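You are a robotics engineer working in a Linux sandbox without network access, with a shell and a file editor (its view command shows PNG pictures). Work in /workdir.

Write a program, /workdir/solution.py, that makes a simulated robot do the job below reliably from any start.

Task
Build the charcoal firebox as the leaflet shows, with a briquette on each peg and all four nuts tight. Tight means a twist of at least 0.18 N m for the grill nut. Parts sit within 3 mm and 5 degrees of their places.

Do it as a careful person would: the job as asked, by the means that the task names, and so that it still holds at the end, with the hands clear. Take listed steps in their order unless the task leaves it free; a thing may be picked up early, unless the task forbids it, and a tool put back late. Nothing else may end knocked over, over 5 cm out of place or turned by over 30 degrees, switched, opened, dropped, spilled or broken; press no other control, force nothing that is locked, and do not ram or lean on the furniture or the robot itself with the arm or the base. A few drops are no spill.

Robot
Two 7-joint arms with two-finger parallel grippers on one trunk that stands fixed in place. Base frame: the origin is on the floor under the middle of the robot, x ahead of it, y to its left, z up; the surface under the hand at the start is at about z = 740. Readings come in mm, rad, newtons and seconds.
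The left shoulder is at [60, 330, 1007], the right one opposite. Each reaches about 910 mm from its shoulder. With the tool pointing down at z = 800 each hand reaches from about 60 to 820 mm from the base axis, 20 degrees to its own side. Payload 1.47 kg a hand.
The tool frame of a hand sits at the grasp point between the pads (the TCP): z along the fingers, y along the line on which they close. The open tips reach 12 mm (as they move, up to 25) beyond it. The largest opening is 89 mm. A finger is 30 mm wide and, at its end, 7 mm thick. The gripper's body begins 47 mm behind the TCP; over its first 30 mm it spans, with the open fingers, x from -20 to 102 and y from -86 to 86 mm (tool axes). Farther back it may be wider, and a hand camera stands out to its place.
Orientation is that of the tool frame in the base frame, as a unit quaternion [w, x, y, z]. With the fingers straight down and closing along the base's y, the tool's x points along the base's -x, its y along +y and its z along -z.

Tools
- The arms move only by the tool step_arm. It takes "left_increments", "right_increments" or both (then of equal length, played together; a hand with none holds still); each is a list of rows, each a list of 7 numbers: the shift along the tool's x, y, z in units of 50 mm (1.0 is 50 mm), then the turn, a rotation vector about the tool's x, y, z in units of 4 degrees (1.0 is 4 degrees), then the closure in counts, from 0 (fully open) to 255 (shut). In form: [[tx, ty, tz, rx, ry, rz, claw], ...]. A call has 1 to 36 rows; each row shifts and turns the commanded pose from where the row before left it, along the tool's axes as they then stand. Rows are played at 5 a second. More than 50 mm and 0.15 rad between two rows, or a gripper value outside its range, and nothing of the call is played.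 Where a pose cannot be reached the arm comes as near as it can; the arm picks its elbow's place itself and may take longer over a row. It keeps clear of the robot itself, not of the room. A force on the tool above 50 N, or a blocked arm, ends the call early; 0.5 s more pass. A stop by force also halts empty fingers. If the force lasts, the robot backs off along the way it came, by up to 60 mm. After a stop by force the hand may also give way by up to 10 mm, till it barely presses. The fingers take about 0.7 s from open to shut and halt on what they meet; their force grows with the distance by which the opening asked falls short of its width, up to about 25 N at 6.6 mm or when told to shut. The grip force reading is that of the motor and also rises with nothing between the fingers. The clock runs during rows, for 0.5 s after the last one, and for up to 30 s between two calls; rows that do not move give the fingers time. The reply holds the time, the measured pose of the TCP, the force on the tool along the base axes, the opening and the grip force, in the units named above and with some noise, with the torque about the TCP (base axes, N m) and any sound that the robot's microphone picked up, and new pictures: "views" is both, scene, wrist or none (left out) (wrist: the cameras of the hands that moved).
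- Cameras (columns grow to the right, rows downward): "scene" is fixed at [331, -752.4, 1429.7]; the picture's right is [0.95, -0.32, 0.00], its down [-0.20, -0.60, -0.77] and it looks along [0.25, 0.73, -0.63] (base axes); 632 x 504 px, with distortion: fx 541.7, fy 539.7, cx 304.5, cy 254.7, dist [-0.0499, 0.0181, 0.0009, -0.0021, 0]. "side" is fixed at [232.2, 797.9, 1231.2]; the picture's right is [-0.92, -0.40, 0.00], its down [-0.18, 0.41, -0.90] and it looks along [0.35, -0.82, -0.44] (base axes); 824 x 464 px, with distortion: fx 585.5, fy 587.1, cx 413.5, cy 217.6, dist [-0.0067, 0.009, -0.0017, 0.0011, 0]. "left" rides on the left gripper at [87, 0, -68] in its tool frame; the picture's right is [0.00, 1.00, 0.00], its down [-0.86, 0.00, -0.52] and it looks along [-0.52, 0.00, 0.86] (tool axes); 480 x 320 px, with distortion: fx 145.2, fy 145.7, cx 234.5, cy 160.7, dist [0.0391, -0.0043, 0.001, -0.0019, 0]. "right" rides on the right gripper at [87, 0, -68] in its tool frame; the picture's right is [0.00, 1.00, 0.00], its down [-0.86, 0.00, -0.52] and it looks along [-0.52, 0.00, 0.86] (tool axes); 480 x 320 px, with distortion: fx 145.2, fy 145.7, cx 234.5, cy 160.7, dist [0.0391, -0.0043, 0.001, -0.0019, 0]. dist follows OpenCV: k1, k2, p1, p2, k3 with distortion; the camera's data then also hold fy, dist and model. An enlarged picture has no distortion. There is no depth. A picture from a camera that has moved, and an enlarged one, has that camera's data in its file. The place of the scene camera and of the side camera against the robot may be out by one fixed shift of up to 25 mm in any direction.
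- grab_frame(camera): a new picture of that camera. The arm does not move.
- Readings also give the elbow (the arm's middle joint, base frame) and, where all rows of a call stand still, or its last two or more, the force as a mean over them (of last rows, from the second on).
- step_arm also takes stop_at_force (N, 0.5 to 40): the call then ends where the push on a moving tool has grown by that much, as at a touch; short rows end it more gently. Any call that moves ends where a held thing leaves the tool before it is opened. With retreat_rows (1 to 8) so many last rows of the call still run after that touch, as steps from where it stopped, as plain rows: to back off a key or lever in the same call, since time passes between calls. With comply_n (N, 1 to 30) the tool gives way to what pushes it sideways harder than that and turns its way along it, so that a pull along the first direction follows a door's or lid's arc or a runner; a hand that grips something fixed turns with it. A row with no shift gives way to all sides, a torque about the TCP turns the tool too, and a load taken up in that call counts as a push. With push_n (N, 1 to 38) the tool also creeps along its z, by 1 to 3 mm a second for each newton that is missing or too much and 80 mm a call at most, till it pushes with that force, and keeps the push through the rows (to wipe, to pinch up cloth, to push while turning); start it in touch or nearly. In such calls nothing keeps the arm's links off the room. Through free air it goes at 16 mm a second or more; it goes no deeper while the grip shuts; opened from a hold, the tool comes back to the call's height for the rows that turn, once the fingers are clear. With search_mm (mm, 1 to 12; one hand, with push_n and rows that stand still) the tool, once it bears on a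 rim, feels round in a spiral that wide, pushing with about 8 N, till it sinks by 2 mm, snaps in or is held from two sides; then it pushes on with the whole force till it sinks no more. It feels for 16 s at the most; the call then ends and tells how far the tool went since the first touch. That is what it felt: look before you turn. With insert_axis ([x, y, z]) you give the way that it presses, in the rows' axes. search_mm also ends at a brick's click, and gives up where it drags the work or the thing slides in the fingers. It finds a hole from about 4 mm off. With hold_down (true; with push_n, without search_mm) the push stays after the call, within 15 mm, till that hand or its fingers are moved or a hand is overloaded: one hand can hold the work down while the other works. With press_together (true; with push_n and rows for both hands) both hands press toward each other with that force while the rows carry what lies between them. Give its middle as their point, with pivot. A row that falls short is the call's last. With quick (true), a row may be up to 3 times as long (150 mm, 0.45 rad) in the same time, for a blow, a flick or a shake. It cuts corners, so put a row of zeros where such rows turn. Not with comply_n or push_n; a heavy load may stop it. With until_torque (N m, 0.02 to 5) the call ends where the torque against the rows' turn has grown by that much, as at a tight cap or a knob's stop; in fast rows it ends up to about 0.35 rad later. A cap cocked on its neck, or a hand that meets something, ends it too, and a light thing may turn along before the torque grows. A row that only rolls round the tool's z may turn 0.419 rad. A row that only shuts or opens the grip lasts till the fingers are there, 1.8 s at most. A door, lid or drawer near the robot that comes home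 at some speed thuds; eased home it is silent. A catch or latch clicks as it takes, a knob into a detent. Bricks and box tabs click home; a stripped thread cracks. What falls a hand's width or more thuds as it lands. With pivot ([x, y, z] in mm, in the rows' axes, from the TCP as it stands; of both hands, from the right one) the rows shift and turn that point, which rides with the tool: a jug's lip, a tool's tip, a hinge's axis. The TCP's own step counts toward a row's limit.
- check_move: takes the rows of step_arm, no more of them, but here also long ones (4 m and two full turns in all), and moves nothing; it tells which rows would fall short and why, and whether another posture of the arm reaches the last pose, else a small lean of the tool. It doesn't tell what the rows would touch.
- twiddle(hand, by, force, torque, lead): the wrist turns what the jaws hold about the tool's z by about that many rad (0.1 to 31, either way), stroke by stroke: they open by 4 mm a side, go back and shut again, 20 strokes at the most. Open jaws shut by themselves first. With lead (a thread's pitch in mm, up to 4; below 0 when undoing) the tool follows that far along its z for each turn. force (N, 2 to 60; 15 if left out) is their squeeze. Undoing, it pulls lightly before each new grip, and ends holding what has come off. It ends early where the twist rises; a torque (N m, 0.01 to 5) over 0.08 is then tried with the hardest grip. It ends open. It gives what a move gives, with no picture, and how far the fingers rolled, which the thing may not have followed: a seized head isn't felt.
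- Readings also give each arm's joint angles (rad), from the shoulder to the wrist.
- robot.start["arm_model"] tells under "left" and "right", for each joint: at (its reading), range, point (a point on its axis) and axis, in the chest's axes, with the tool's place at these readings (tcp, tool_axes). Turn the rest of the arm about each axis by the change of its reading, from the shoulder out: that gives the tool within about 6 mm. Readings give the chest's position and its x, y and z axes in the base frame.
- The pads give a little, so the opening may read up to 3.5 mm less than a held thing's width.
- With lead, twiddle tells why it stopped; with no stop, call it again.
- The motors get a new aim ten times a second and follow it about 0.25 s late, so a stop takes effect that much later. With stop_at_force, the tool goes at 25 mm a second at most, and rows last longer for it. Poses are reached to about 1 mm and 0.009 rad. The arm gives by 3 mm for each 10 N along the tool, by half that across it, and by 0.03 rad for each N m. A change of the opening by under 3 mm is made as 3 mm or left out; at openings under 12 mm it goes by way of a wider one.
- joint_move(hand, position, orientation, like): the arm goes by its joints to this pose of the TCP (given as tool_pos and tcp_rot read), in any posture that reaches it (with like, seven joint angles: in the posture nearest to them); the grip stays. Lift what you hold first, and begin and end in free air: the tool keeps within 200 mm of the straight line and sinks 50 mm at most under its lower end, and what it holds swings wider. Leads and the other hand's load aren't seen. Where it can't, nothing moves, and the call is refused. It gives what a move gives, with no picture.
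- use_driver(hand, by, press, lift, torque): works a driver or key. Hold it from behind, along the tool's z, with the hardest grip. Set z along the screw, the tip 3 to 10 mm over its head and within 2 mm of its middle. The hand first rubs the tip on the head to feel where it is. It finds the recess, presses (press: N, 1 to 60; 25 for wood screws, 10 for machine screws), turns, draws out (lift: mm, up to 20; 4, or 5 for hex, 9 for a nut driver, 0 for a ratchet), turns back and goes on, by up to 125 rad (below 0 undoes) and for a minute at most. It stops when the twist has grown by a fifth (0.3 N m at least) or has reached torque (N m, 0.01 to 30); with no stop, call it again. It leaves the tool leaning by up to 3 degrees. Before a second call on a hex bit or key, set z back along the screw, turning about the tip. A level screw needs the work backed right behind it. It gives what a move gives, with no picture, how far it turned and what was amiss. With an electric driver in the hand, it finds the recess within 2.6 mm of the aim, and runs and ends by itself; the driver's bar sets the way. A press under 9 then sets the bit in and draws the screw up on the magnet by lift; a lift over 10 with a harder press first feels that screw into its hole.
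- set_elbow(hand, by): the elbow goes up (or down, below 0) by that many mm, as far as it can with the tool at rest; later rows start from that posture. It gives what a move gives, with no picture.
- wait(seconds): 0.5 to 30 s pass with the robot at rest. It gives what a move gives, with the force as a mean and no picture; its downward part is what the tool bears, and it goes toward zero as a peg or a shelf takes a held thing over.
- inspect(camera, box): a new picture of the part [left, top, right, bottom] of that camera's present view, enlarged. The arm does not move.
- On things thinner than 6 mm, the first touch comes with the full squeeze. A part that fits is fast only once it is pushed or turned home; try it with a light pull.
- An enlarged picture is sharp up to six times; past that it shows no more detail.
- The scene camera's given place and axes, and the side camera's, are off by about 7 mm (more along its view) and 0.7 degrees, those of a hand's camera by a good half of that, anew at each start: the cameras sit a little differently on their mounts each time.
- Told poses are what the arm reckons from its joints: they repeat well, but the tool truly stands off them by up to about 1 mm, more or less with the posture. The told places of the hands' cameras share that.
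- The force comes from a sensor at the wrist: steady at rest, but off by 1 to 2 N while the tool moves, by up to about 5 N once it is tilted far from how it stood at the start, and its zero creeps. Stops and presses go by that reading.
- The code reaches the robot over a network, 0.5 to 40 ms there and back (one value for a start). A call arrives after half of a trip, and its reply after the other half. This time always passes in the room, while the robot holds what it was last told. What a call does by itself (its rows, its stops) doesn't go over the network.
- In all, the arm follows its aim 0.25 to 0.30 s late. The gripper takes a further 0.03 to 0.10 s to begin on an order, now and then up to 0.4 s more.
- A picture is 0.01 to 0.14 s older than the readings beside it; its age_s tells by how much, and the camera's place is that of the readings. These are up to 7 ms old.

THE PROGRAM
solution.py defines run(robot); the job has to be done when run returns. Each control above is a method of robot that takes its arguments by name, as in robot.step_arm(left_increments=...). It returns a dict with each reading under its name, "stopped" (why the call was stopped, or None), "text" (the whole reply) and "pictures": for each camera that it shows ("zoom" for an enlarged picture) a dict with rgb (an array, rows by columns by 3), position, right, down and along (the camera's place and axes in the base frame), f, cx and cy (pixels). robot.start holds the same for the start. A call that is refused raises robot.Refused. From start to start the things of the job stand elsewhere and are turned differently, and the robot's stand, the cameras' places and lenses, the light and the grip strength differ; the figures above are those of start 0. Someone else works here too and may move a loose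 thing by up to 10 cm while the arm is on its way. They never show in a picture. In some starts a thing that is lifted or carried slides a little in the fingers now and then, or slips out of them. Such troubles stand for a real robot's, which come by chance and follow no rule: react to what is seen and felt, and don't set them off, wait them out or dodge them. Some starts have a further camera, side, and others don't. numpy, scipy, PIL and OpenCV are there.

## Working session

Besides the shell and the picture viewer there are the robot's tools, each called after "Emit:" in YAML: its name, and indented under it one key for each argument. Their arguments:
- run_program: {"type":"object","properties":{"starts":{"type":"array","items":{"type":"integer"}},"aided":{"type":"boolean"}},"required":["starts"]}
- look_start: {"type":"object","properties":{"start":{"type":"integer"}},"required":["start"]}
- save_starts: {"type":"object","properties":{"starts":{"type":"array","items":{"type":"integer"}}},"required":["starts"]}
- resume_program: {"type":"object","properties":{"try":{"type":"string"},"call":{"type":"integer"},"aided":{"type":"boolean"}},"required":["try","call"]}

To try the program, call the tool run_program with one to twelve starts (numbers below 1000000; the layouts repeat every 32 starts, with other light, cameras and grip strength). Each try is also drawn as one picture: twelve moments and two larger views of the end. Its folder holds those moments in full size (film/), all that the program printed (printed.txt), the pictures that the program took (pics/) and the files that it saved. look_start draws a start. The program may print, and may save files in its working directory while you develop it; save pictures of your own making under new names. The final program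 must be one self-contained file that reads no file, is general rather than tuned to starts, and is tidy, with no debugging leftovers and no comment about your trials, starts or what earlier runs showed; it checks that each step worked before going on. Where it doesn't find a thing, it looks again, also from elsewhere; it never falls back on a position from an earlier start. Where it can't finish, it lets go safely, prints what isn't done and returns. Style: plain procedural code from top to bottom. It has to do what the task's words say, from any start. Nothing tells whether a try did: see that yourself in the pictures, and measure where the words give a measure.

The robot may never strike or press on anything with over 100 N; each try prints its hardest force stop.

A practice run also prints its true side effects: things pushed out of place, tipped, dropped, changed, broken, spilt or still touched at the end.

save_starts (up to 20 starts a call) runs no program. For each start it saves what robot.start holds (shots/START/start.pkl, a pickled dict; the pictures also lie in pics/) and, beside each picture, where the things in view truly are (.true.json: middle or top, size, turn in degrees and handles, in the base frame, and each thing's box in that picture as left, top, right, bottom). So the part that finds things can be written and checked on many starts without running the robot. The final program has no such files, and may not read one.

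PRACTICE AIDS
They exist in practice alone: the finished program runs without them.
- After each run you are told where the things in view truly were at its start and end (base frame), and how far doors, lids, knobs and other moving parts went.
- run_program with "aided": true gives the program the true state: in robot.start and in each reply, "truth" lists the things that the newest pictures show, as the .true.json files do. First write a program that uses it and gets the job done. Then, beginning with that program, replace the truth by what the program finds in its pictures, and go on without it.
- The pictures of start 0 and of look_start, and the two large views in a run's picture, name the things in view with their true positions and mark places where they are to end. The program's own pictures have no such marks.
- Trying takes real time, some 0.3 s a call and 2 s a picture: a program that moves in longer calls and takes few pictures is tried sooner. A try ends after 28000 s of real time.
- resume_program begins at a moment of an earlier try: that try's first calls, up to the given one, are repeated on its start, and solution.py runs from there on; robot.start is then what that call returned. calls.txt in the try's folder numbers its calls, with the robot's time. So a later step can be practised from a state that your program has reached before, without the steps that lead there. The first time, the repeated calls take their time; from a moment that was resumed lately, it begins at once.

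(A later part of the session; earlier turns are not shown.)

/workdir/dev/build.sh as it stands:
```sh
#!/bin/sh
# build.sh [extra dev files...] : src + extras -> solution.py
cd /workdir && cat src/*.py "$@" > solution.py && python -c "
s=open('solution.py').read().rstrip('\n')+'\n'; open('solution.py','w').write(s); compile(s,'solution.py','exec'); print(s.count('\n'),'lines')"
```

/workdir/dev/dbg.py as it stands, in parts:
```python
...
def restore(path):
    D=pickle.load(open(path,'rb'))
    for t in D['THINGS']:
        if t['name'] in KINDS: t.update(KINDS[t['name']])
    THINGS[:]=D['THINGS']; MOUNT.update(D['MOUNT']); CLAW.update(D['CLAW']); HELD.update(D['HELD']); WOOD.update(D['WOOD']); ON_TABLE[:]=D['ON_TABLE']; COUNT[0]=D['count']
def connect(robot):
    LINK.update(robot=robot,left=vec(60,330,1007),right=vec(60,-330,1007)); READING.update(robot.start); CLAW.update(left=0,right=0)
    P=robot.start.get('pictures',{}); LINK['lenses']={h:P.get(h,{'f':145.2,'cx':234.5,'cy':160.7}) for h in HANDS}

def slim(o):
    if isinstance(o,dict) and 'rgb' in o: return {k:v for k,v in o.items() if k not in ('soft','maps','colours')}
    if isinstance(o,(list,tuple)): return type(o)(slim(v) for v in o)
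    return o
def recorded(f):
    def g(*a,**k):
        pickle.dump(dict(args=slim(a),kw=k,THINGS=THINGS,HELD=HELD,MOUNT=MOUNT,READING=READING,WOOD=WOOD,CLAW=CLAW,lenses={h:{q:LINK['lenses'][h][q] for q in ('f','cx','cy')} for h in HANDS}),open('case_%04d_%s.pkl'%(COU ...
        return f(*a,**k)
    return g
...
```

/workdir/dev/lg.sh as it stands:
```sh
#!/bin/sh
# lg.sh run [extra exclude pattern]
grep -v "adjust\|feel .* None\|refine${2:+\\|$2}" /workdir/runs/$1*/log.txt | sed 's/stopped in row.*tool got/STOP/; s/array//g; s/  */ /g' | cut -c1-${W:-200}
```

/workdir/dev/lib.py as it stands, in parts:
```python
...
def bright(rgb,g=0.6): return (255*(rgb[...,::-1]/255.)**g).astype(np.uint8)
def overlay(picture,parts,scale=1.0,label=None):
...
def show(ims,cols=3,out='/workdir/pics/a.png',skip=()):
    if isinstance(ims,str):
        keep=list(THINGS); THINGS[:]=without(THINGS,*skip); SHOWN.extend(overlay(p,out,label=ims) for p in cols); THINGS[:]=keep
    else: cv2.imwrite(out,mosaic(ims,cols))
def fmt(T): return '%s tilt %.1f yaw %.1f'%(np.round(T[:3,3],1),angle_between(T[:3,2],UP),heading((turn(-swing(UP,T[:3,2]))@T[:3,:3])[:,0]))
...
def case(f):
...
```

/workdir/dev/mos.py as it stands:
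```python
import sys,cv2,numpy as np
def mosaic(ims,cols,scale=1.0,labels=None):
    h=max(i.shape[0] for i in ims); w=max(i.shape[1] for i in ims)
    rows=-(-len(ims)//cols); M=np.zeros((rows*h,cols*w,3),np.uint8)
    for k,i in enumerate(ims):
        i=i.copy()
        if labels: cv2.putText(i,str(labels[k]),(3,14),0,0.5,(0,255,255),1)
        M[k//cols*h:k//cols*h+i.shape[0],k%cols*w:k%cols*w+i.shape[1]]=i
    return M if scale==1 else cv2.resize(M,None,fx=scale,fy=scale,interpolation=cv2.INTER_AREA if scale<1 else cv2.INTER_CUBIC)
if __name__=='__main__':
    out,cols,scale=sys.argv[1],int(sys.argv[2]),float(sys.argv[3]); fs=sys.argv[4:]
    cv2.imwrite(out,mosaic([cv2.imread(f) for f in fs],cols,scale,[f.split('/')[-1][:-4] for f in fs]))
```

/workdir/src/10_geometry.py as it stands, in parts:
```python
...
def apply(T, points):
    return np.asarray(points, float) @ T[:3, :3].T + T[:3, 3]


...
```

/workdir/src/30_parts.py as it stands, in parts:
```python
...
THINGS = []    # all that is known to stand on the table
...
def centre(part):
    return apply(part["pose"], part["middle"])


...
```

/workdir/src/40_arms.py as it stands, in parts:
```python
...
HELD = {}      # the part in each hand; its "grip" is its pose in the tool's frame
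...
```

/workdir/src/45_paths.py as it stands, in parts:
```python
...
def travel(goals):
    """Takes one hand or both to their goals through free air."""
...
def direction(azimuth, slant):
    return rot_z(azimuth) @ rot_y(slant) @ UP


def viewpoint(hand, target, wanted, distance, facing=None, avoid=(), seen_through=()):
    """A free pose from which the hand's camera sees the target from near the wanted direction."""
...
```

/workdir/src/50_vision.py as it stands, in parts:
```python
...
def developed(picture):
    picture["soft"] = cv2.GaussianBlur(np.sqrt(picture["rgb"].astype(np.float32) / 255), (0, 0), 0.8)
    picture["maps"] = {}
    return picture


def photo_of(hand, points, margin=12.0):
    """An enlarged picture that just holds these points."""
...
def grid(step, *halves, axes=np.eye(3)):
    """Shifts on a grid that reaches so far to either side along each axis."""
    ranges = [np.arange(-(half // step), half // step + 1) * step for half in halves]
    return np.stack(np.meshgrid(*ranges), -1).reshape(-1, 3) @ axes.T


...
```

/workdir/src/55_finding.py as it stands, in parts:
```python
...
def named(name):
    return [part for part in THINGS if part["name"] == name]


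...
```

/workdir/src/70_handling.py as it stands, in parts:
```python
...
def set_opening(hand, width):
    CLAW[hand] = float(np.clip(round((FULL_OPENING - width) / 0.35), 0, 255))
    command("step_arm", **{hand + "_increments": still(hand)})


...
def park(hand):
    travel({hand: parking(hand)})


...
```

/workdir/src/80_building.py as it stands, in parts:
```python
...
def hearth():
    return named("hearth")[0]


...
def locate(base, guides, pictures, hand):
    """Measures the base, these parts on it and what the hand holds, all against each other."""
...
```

```bash
cd /workdir; dev/lg.sh 023
```

```text
 459 604.0 refit slide [0.71, 0.71] [-0.2 -0.4 2.6] [418.8 532.6 741.2] tilt 64.7 yaw -53.9
 459 604.0 plan slide left 32.8 78.0 [386.3 508.8 767.8] tilt 29.7 yaw -143.8 rack [583.3 455.4 795.5] tilt 35.0 yaw -179.9
 462 610.3 last look 0.65 [0.3 0. ]
 466 616.2 shut 64.0 64
 469 618.9 grip [-0.6 -0.1 1. ] [-0.1 1.4 -0.1]
 473 629.0 grip [ 0.9 -0.1 -0.6] [ 0.1 -1.2 0.2]
 473 629.0 build [0.58 0.06] [0.65, 0.7] [-0.3 0.1 0.8] []
 479 635.8 feel left STOP [-0.3 -0.9 8. ] [-0.3 0.3 -0.2]
 479 635.8 short 16.4
 483 637.9 build [0.21 0.1 ] [0.68, 0.32] [-0.1 0. 0.3] []
 488 648.0 refit slide [0.14, 0.33] [-12.7 -0.5 -18.9] [528.6 456.1 753.8] tilt 72.2 yaw 86.1
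 488 648.0 Traceback (most recent call last):
 File "solution.py", line 1613, in run
 install(name,place); dump(name)
 ~~~~~~~^^^^^^^^^^^^
 File "solution.py", line 1505, in install
 pictures = examine(plan["hand"], part, plan["start"] @ plan["way"]["taking"])
 File "solution.py", line 1297, in examine
 raise Lost(part)
<run_path>.Lost: {'name': 'slide', 'pose': ([[ -0.02, 1. , 0. , 575.37],
 [ -1. , -0.02, -0.01, 454.93],
 [ -0.01, -0. , 1. , 747.63],
 [ 0. , 0. , 0. , 1. ]]), 'edges': ([[-29., -1., 0., ..., -0., -1., 0.],
 [-27., -1., 0., ..., -0., -1., 0.],
 [-25., -1., 0., ..., -0., -1., 0.],
 ...,
 [ -7., -1., 45., ..., 0., 0., 0.],
 [ -7., -1., 47., ..., 0., 0., 0.],
 [ -7., -1., 49., ..., 0., 0., 0.]]), 'solids': [(([[ 0. , -0. , -1. , 0. ],
 [ 0.71, -0. , -0.71, -21.21],
 [ 1. , 0. , 0. , -32. ],
 [ 0. , 0. , 1. , -50. ],
 [ -1. , 0. , 0. , -32. ],
 [ -0.71, -0. , -0.71, -21.21],
 [ 0. , -1. , 0. , -1. ],
 [ 0. , 1. , -0. , -1. ]]), ([[-30., 1., -0.],
 [ 30., 1., -0.],
 [ 32., 1., 2.],
 [ 32., 1., 50.],
 [-32., 1., 50.],
 [-32., 1., 2.],
 [-30., -1., 0.],
 [ 30., -1., 0.],
 [ 32., -1., 2.],
 [ 32., -1., 50.],
 [-32., -1., 50.],
 [-32., -1., 2.]])), (([[ 0., -1., 0., -17.],
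 [ 1., 0., 0., -7.],
 [ 0., 1., -0., 1.],
 [ -1., 0., 0., -7.],
 [ 0., 0., 1., -50.],
 [ 0., 0., -1., 36.]]), ([[ -7., -17., 36.],
 [ 7., -17., 36.],
 [ 7., -1., 36.],
 [ -7., -1., 36.],
 [ -7., -17., 50.],
 [ 7., -17., 50.],
 [ 7., -1., 50.],
 [ -7., -1., 50.]]))], 'corners': ([[-30., 1., -0.],
 [ 30., 1., -0.],
 [ 32., 1., 2.],
 [ 32., 1., 50.],
 [-32., 1., 50.],
 [-32., 1., 2.],
 [-30., -1., 0.],
 [ 30., -1., 0.],
 [ 32., -1., 2.],
 [ 32., -1., 50.],
 [-32., -1., 50.],
 [-32., -1., 2.],
 [ -7., -17., 36.],
 [ 7., -17., 36.],
 [ 7., -1., 36.],
 [ -7., -1., 36.],
 [ -7., -17., 50.],
 [ 7., -17., 50.],
 [ 7., -1., 50.],
 [ -7., -1., 50.]]), 'middle': ([ 0., -8., 25.]), 'cloud': ([[-30. , 1. , -0. ],
 [ 30. , 1. , -0. ],
 [ 26. , 1. , -0. ],
 [ 22. , 1. , -0. ],
 [ 18. , 1. , -0. ],
 [ 14. , 1. , -0. ],
 [ 10. , 1. , -0. ],
 [ 6. , 1. , -0. ],
 [ 2. , 1. , -0. ],
 [ -2. , 1. , -0. ],
 [ -6. , 1. , -0. ],
 [-10. , 1. , -0. ],
 [-14. , 1. , -0. ],
 [-18. , 1. , -0. ],
 [-22. , 1. , -0. ],
 [-26. , 1. , -0. ],
 [ 32. , 1. , 2. ],
 [ 32. , 1. , 50. ],
 [ 32. , 1. , 46. ],
 [ 32. , 1. , 42. ],
 [ 32. , 1. , 38. ],
 [ 32. , 1. , 34. ],
 [ 32. , 1. , 30. ],
 [ 32. , 1. , 26. ],
 [ 32. , 1. , 22. ],
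 [ 32. , 1. , 18. ],
 [ 32. , 1. , 14. ],
 [ 32. , 1. , 10. ],
 [ 32. , 1. , 6. ],
 [-32. , 1. , 50. ],
 [-28. , 1. , 50. ],
 [-24. , 1. , 50. ],
 [-20. , 1. , 50. ],
 [-16. , 1. , 50. ],
 [-12. , 1. , 50. ],
 [ -8. , 1. , 50. ],
 [ -4. , 1. , 50. ],
 [ 0. , 1. , 50. ],
 [ 4. , 1. , 50. ],
 [ 8. , 1. , 50. ],
 [ 12. , 1. , 50. ],
 [ 16. , 1. , 50. ],
 [ 20. , 1. , 50. ],
 [ 24. , 1. , 50. ],
 [ 28. , 1. , 50. ],
 [-32. , 1. , 2. ],
 [-32. , 1. , 6. ],
 [-32. , 1. , 10. ],
 [-32. , 1. , 14. ],
 [-32. , 1. , 18. ],
 [-32. , 1. , 22. ],
 [-32. , 1. , 26. ],
 [-32. , 1. , 30. ],
 [-32. , 1. , 34. ],
 [-32. , 1. , 38. ],
 [-32. , 1. , 42. ],
 [-32. , 1. , 46. ],
 [-30. , -1. , 0. ],
 [ 30. , -1. , 0. ],
 [ 26. , -1. , 0. ],
 [ 22. , -1. , 0. ],
 [ 18. , -1. , 0. ],
 [ 14. , -1. , 0. ],
 [ 10. , -1. , 0. ],
 [ 6. , -1. , 0. ],
 [ 2. , -1. , 0. ],
 [ -2. , -1. , 0. ],
 [ -6. , -1. , 0. ],
 [-10. , -1. , 0. ],
 [-14. , -1. , 0. ],
 [-18. , -1. , 0. ],
 [-22. , -1. , 0. ],
 [-26. , -1. , 0. ],
 [ 32. , -1. , 2. ],
 [ 32. , -1. , 50. ],
 [ 32. , -1. , 46. ],
 [ 32. , -1. , 42. ],
 [ 32. , -1. , 38. ],
 [ 32. , -1. , 34. ],
 [ 32. , -1. , 30. ],
 [ 32. , -1. , 26. ],
 [ 32. , -1. , 22. ],
 [ 32. , -1. , 18. ],
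 [ 32. , -1. , 14. ],
 [ 32. , -1. , 10. ],
 [ 32. , -1. , 6. ],
 [-32. , -1. , 50. ],
 [-28. , -1. , 50. ],
 [-24. , -1. , 50. ],
 [-20. , -1. , 50. ],
 [-16. , -1. , 50. ],
 [-12. , -1. , 50. ],
 [ -8. , -1. , 50. ],
 [ -4. , -1. , 50. ],
 [ 0. , -1. , 50. ],
 [ 4. , -1. , 50. ],
 [ 8. , -1. , 50. ],
 [ 12. , -1. , 50. ],
 [ 16. , -1. , 50. ],
 [ 20. , -1. , 50. ],
 [ 24. , -1. , 50. ],
 [ 28. , -1. , 50. ],
 [-32. , -1. , 2. ],
 [-32. , -1. , 6. ],
 [-32. , -1. , 10. ],
 [-32. , -1. , 14. ],
 [-32. , -1. , 18. ],
 [-32. , -1. , 22. ],
 [-32. , -1. , 26. ],
 [-32. , -1. , 30. ],
 [-32. , -1. , 34. ],
 [-32. , -1. , 38. ],
 [-32. , -1. , 42. ],
 [-32. , -1. , 46. ],
 [-30. , 1. , -0. ],
 [ 30. , 1. , -0. ],
 [ 32. , 1. , 2. ],
 [ 32. , 1. , 50. ],
 [-32. , 1. , 50. ],
 [-32. , 1. , 2. ],
 [ -7. , -17. , 36. ],
 [ -7. , -13. , 36. ],
 [ -7. , -9. , 36. ],
 [ -7. , -5. , 36. ],
 [ 7. , -17. , 36. ],
 [ 3.5, -17. , 36. ],
 [ 0. , -17. , 36. ],
 [ -3.5, -17. , 36. ],
 [ 7. , -1. , 36. ],
 [ 7. , -5. , 36. ],
 [ 7. , -9. , 36. ],
 [ 7. , -13. , 36. ],
 [ -7. , -1. , 36. ],
 [ -3.5, -1. , 36. ],
 [ 0. , -1. , 36. ],
 [ 3.5, -1. , 36. ],
 [ -7. , -17. , 50. ],
 [ -7. , -13. , 50. ],
 [ -7. , -9. , 50. ],
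 [ -7. , -5. , 50. ],
 [ 7. , -17. , 50. ],
 [ 3.5, -17. , 50. ],
 [ 0. , -17. , 50. ],
 [ -3.5, -17. , 50. ],
 [ 7. , -1. , 50. ],
 [ 7. , -5. , 50. ],
 [ 7. , -9. , 50. ],
 [ 7. , -13. , 50. ],
 [ -7. , -1. , 50. ],
 [ -3.5, -1. , 50. ],
 [ 0. , -1. , 50. ],
 [ 3.5, -1. , 50. ],
 [ -7. , -17. , 36. ],
 [ -7. , -17. , 39.5],
 [ -7. , -17. , 43. ],
 [ -7. , -17. , 46.5],
 [ 7. , -17. , 36. ],
 [ 7. , -17. , 39.5],
 [ 7. , -17. , 43. ],
 [ 7. , -17. , 46.5],
 [ 7. , -1. , 36. ],
 [ 7. , -1. , 39.5],
 [ 7. , -1. , 43. ],
 [ 7. , -1. , 46.5],
 [ -7. , -1. , 36. ],
 [ -7. , -1. , 39.5],
 [ -7. , -1. , 43. ],
 [ -7. , -1. , 46.5]]), 'radius': 41.593268686170845, 'colour': 'yellow', 'alike': (([[1., 0., 0., 0.],
 [0., 1., 0., 0.],
 [0., 0., 1., 0.],
 [0., 0., 0., 1.]]),), 'support': 0.291971853908786, 'share': 0.959375, 'grip': ([[-0.01, 0.81, -0.58, 22.26],
 [ 1. , 0.01, -0. , -0.1 ],
 [ 0. , -0.58, -0.81, 43.35],
 [ 0. , 0. , 0. , 1. ]]), 'width': 64, 'sits': ([[ 1. , 0.02, 0.01, -305.24],
 [ -0.02, 1. , 0. , 53.8 ],
 [ -0.01, -0. , 1. , 7.6 ],
 [ 0. , 0. , 0. , 1. ]])}

 488 648.0 STATE crash
```

```bash
cd /workdir; sed -i 's/| cut -c1-${W:-200}/| cut -c1-${W:-200} | head -${N:-70}/' dev/lg.sh; grep "adjust" runs/023_start26/log.txt | tail -4; cd dev; cat > c6.py <<'E'
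from lib import *
import lib
f=sorted(glob.glob('../runs/023_start26/case_*locate*'))[0]
base,guides,pics,hand=case(f); locate(base,guides,pics,hand)
ims=[]
for p in pics:
    ims+=[cv2.resize(bright(p['rgb']),None,fx=1.5,fy=1.5,interpolation=cv2.INTER_CUBIC),overlay(p,[base,HELD[hand]],1.5)]
show(ims,2); print(fmt(base['pose']),fmt(HELD[hand]['pose']))
E
python c6.py
```

```text
 474  630.8 adjust [-0.01 -0.41  0.23] 0.41 [ 0.03 -0.11  0.2 ]
 475  631.5 adjust [ 0.09 -0.41  0.03] 0.41 [ 0.03 -0.11  0.2 ]
 476  632.3 adjust [-0.71  1.    0.13] 1.01 [ 0.08 -0.11 -0.41]
 477  633.0 adjust [ 0.19 -0.61 -0.57] 0.61 [ 0.03 -0.11  0.2 ]
refine rack [(np.float64(0.66), np.float64(0.0)), (np.float64(0.66), np.float64(0.0)), (np.float64(0.66), np.float64(0.1))]
build [0.58 0.06] [np.float64(0.65), np.float64(0.7)] [-0.3  0.1  0.8] []
[634.7 410.  739.6] tilt 0.0 yaw -89.9 [576.4 454.6 786.9] tilt 0.6 yaw -90.5
```

View /workdir/pics/a.png

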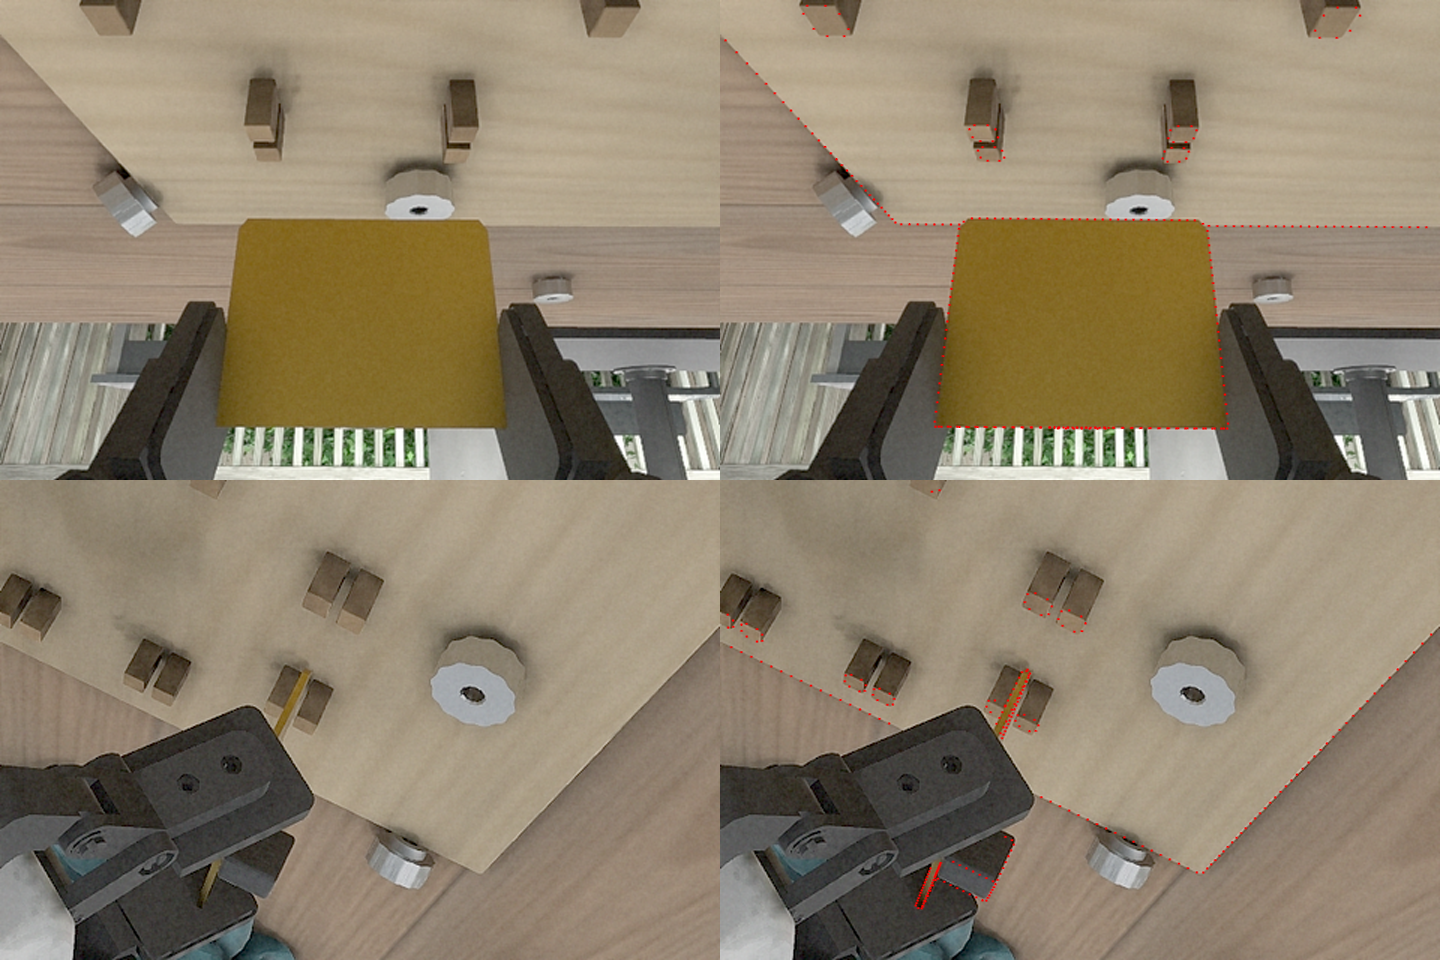

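```bash
cd /workdir; cat > dev/t9.py <<'E'
def run(robot):
    connect(robot); restore('/workdir/runs/022_start26/state_0455.pkl'); park('right'); set_opening('left',88)
    rack=named('rack')[0]['pose']; P={}
    def look(tag,target,half,dirs,dist=150):
        P[tag]=[]
        for az,sl in dirs:
            travel({'left':viewpoint('left',target,direction(az,sl),dist,seen_through=THINGS)})
            P[tag].append(photo_of('left',target+grid(half,half,half,half*.0),6))
    look('pegs',apply(rack,(-45,-58.5,23)),32,[(90,20),(180,25),(270,25)])
    for i,n in enumerate(named('nut')[2:]): look('nut%d'%i,centre(n),14,[(90,45),(180,50),(200,10)])
    look('rails',apply(hearth()['pose'],(0,-63,74)),38,[(180,55),(120,45),(180,15)],190)
    recorded(crash2)(P)
def crash2(P): pass
E
sed -i 's/    if isinstance(o,(list,tuple)): return type(o)(slim(v) for v in o)/&\n    if isinstance(o,dict) and "pose" not in o: return {k:slim(v) for k,v in o.items()}/' dev/dbg.py
dev/build.sh dev/dbg.py dev/t9.py
```

```text
1619 lines
```

Emit:
resume_program:
  try: "022_start26"
  call: 455

```text
start 26: the program ran to its end; ended at 651 s after 28 calls; force stops 0; side effects: none; picture: runs/024_start26/film.png
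truly, at the start (base frame, mm): cast iron hearth middle [520.0, 149.0, 755.0], turned -90.0 degrees; corner post middle [580.0, 305.0, 810.0], turned -90.0 degrees; corner post middle [642.0, 305.0, 810.0], turned -90.0 degrees; corner post middle [704.0, 305.0, 810.0], turned -90.0 degrees; corner post middle [766.0, 305.0, 810.0], turned -90.0 degrees; side panel middle [672.0, 455.0, 792.0], turned -90.0 degrees; side panel middle [720.0, 455.0, 792.0], turned -90.0 degrees; side panel middle [768.0, 455.0, 792.0], turned -90.0 degrees; front panel middle [621.0, 455.0, 792.0], turned -90.0 degrees; draft slide middle [398.0, 517.0, 744.0], turned -54.0 degrees; ash pan middle [537.0, -5.0, 756.0], turned -90.0 degrees; fire grate middle [537.0, -126.0, 766.0], turned -90.0 degrees; hex briquette middle [526.0, -208.0, 768.0], turned -143.0 degrees; hex briquette middle [686.0, -170.0, 768.0], turned 168.0 degrees; hex briquette middle [631.0, -166.0, 768.0], turned 89.0 degrees; hex briquette middle [731.0, -275.0, 760.0], turned -131.0 degrees
truly, at the end (base frame, mm): cast iron hearth middle [520.0, 149.0, 755.0], turned -90.0 degrees; corner post middle [580.0, 88.0, 812.0], turned -90.0 degrees; corner post middle [581.0, 209.0, 812.0], turned -90.0 degrees; corner post middle [459.0, 89.0, 812.0], turned -89.0 degrees; corner post middle [460.0, 210.0, 812.0], turned -91.0 degrees; side panel middle [580.0, 148.0, 810.0], turned 90.0 degrees; side panel middle [520.0, 88.0, 810.0], turned 180.0 degrees; side panel middle [521.0, 209.0, 810.0], turned 180.0 degrees; front panel middle [457.0, 150.0, 810.0], turned -90.0 degrees; draft slide middle [398.0, 517.0, 744.0], turned -54.0 degrees; ash pan middle [521.0, 149.0, 774.0], turned -90.0 degrees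; fire grate middle [520.0, 150.0, 793.0], turned -90.0 degrees; hex briquette middle [546.0, 125.0, 806.0], turned -89.0 degrees; hex briquette middle [495.0, 124.0, 806.0], turned 151.0 degrees; hex briquette middle [545.0, 175.0, 806.0], turned 150.0 degrees; hex briquette middle [496.0, 175.0, 806.0], turned -150.0 degrees
```

```bash
cd /workdir/dev; cat > c7.py <<'E'
from lib import *
P,=case(glob.glob('../runs/024_start26/case_*crash2*')[0])
for v in P.values():
    for p in v: developed(p)
if __name__=='__main__': show([bright(p['rgb']) for v in P.values() for p in v],3)
E
python c7.py
```

```text
(no output)
```

View /workdir/pics/a.png

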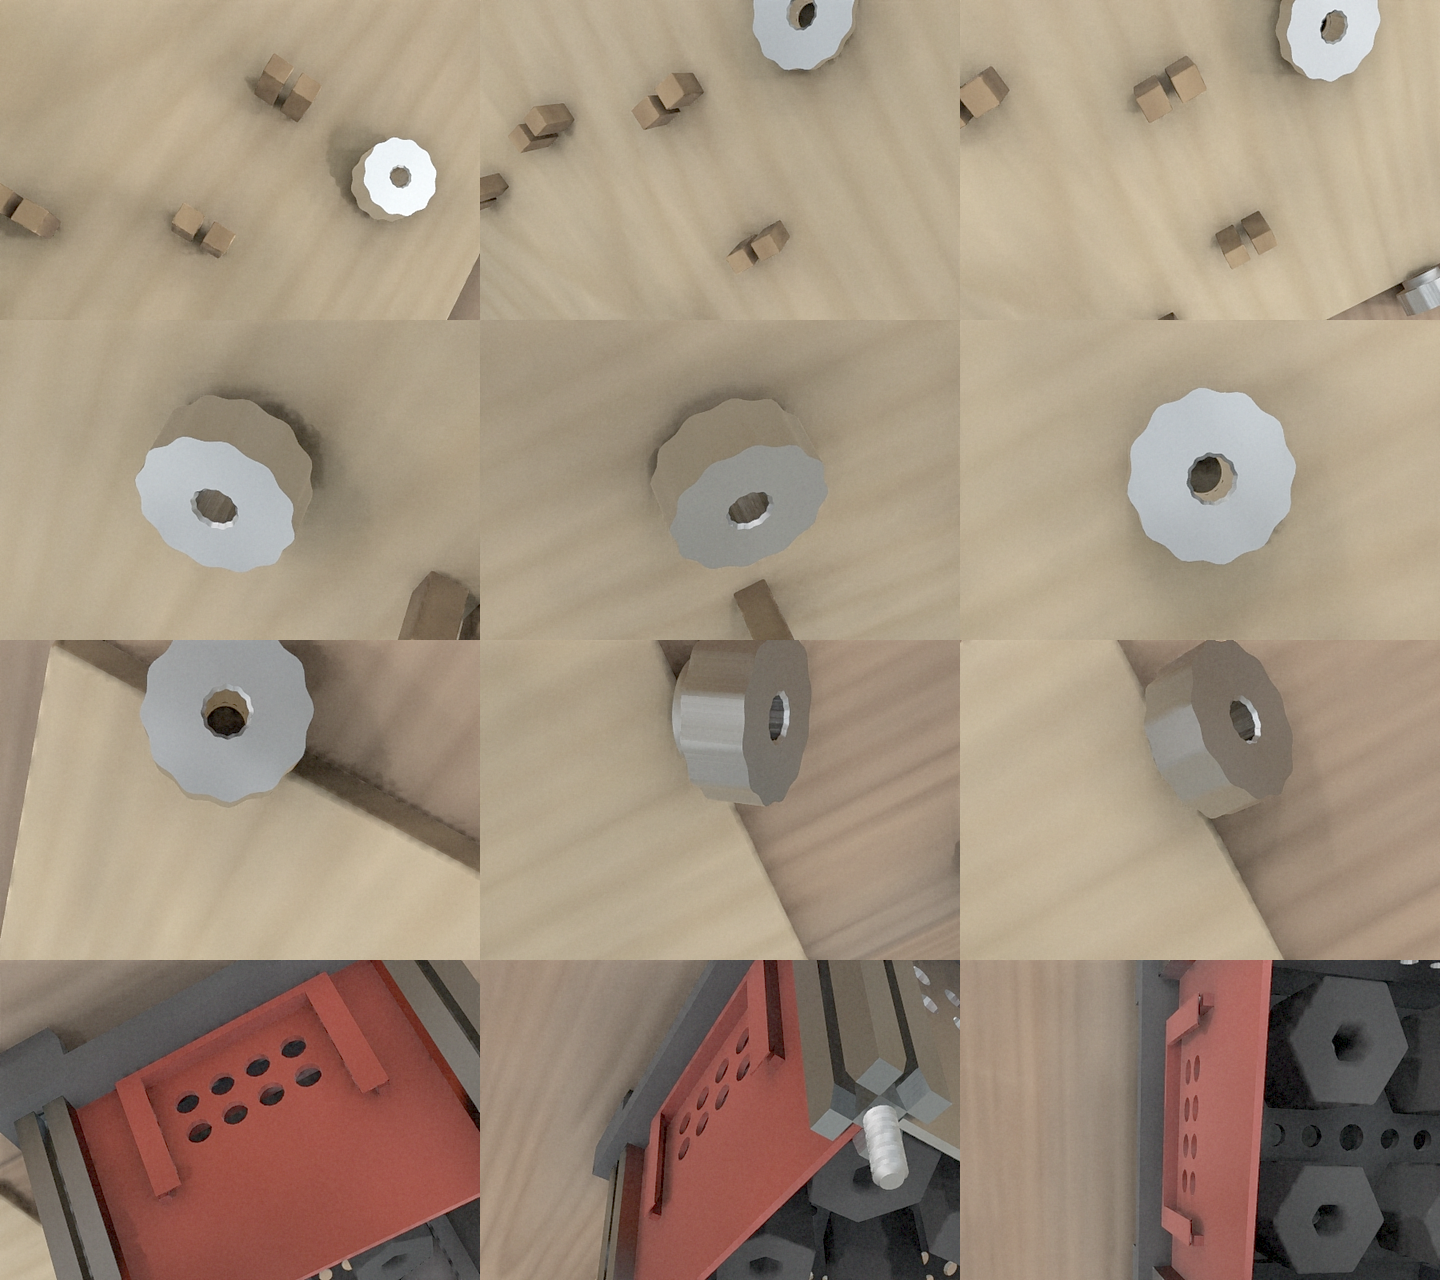

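```bash
cd /workdir; wc -l src/*.py dev/*
```

```text
      13 src/00_head.py
      79 src/10_geometry.py
     121 src/20_shapes.py
     111 src/30_parts.py
     152 src/40_arms.py
     111 src/45_paths.py
     238 src/50_vision.py
     222 src/55_finding.py
     156 src/60_grips.py
     164 src/70_handling.py
     147 src/80_building.py
      48 src/85_survey.py
      57 dev/base0.py
       4 dev/build.sh
      15 dev/c1.py
      12 dev/c2.py
      16 dev/c3.py
       4 dev/c4.py
      15 dev/c5.py
       8 dev/c6.py
       5 dev/c7.py
      18 dev/cal0.pkl
      44 dev/dbg.py
      84 dev/fw.py
      15 dev/g1.py
      33 dev/g2.py
      35 dev/g3.py
      39 dev/g4.py
      39 dev/g5.py
   13127 dev/geo0.pkl
   59642 dev/geo1.pkl
       4 dev/go.sh
    9127 dev/grip0.pkl
       9 dev/l1.py
       3 dev/lg.sh
      54 dev/lib.py
      12 dev/mos.py
       7 dev/s1.py
      14 dev/s2.py
      30 dev/s3.py
       9 dev/s4.py
      16 dev/s5.py
       8 dev/show.py
      11 dev/t1.py
      34 dev/t2.py
      39 dev/t3.py
      52 dev/t4.py
      15 dev/t5.py
      22 dev/t6.py
      10 dev/t7.py
      17 dev/t8.py
      13 dev/t9.py
   84280 total
```

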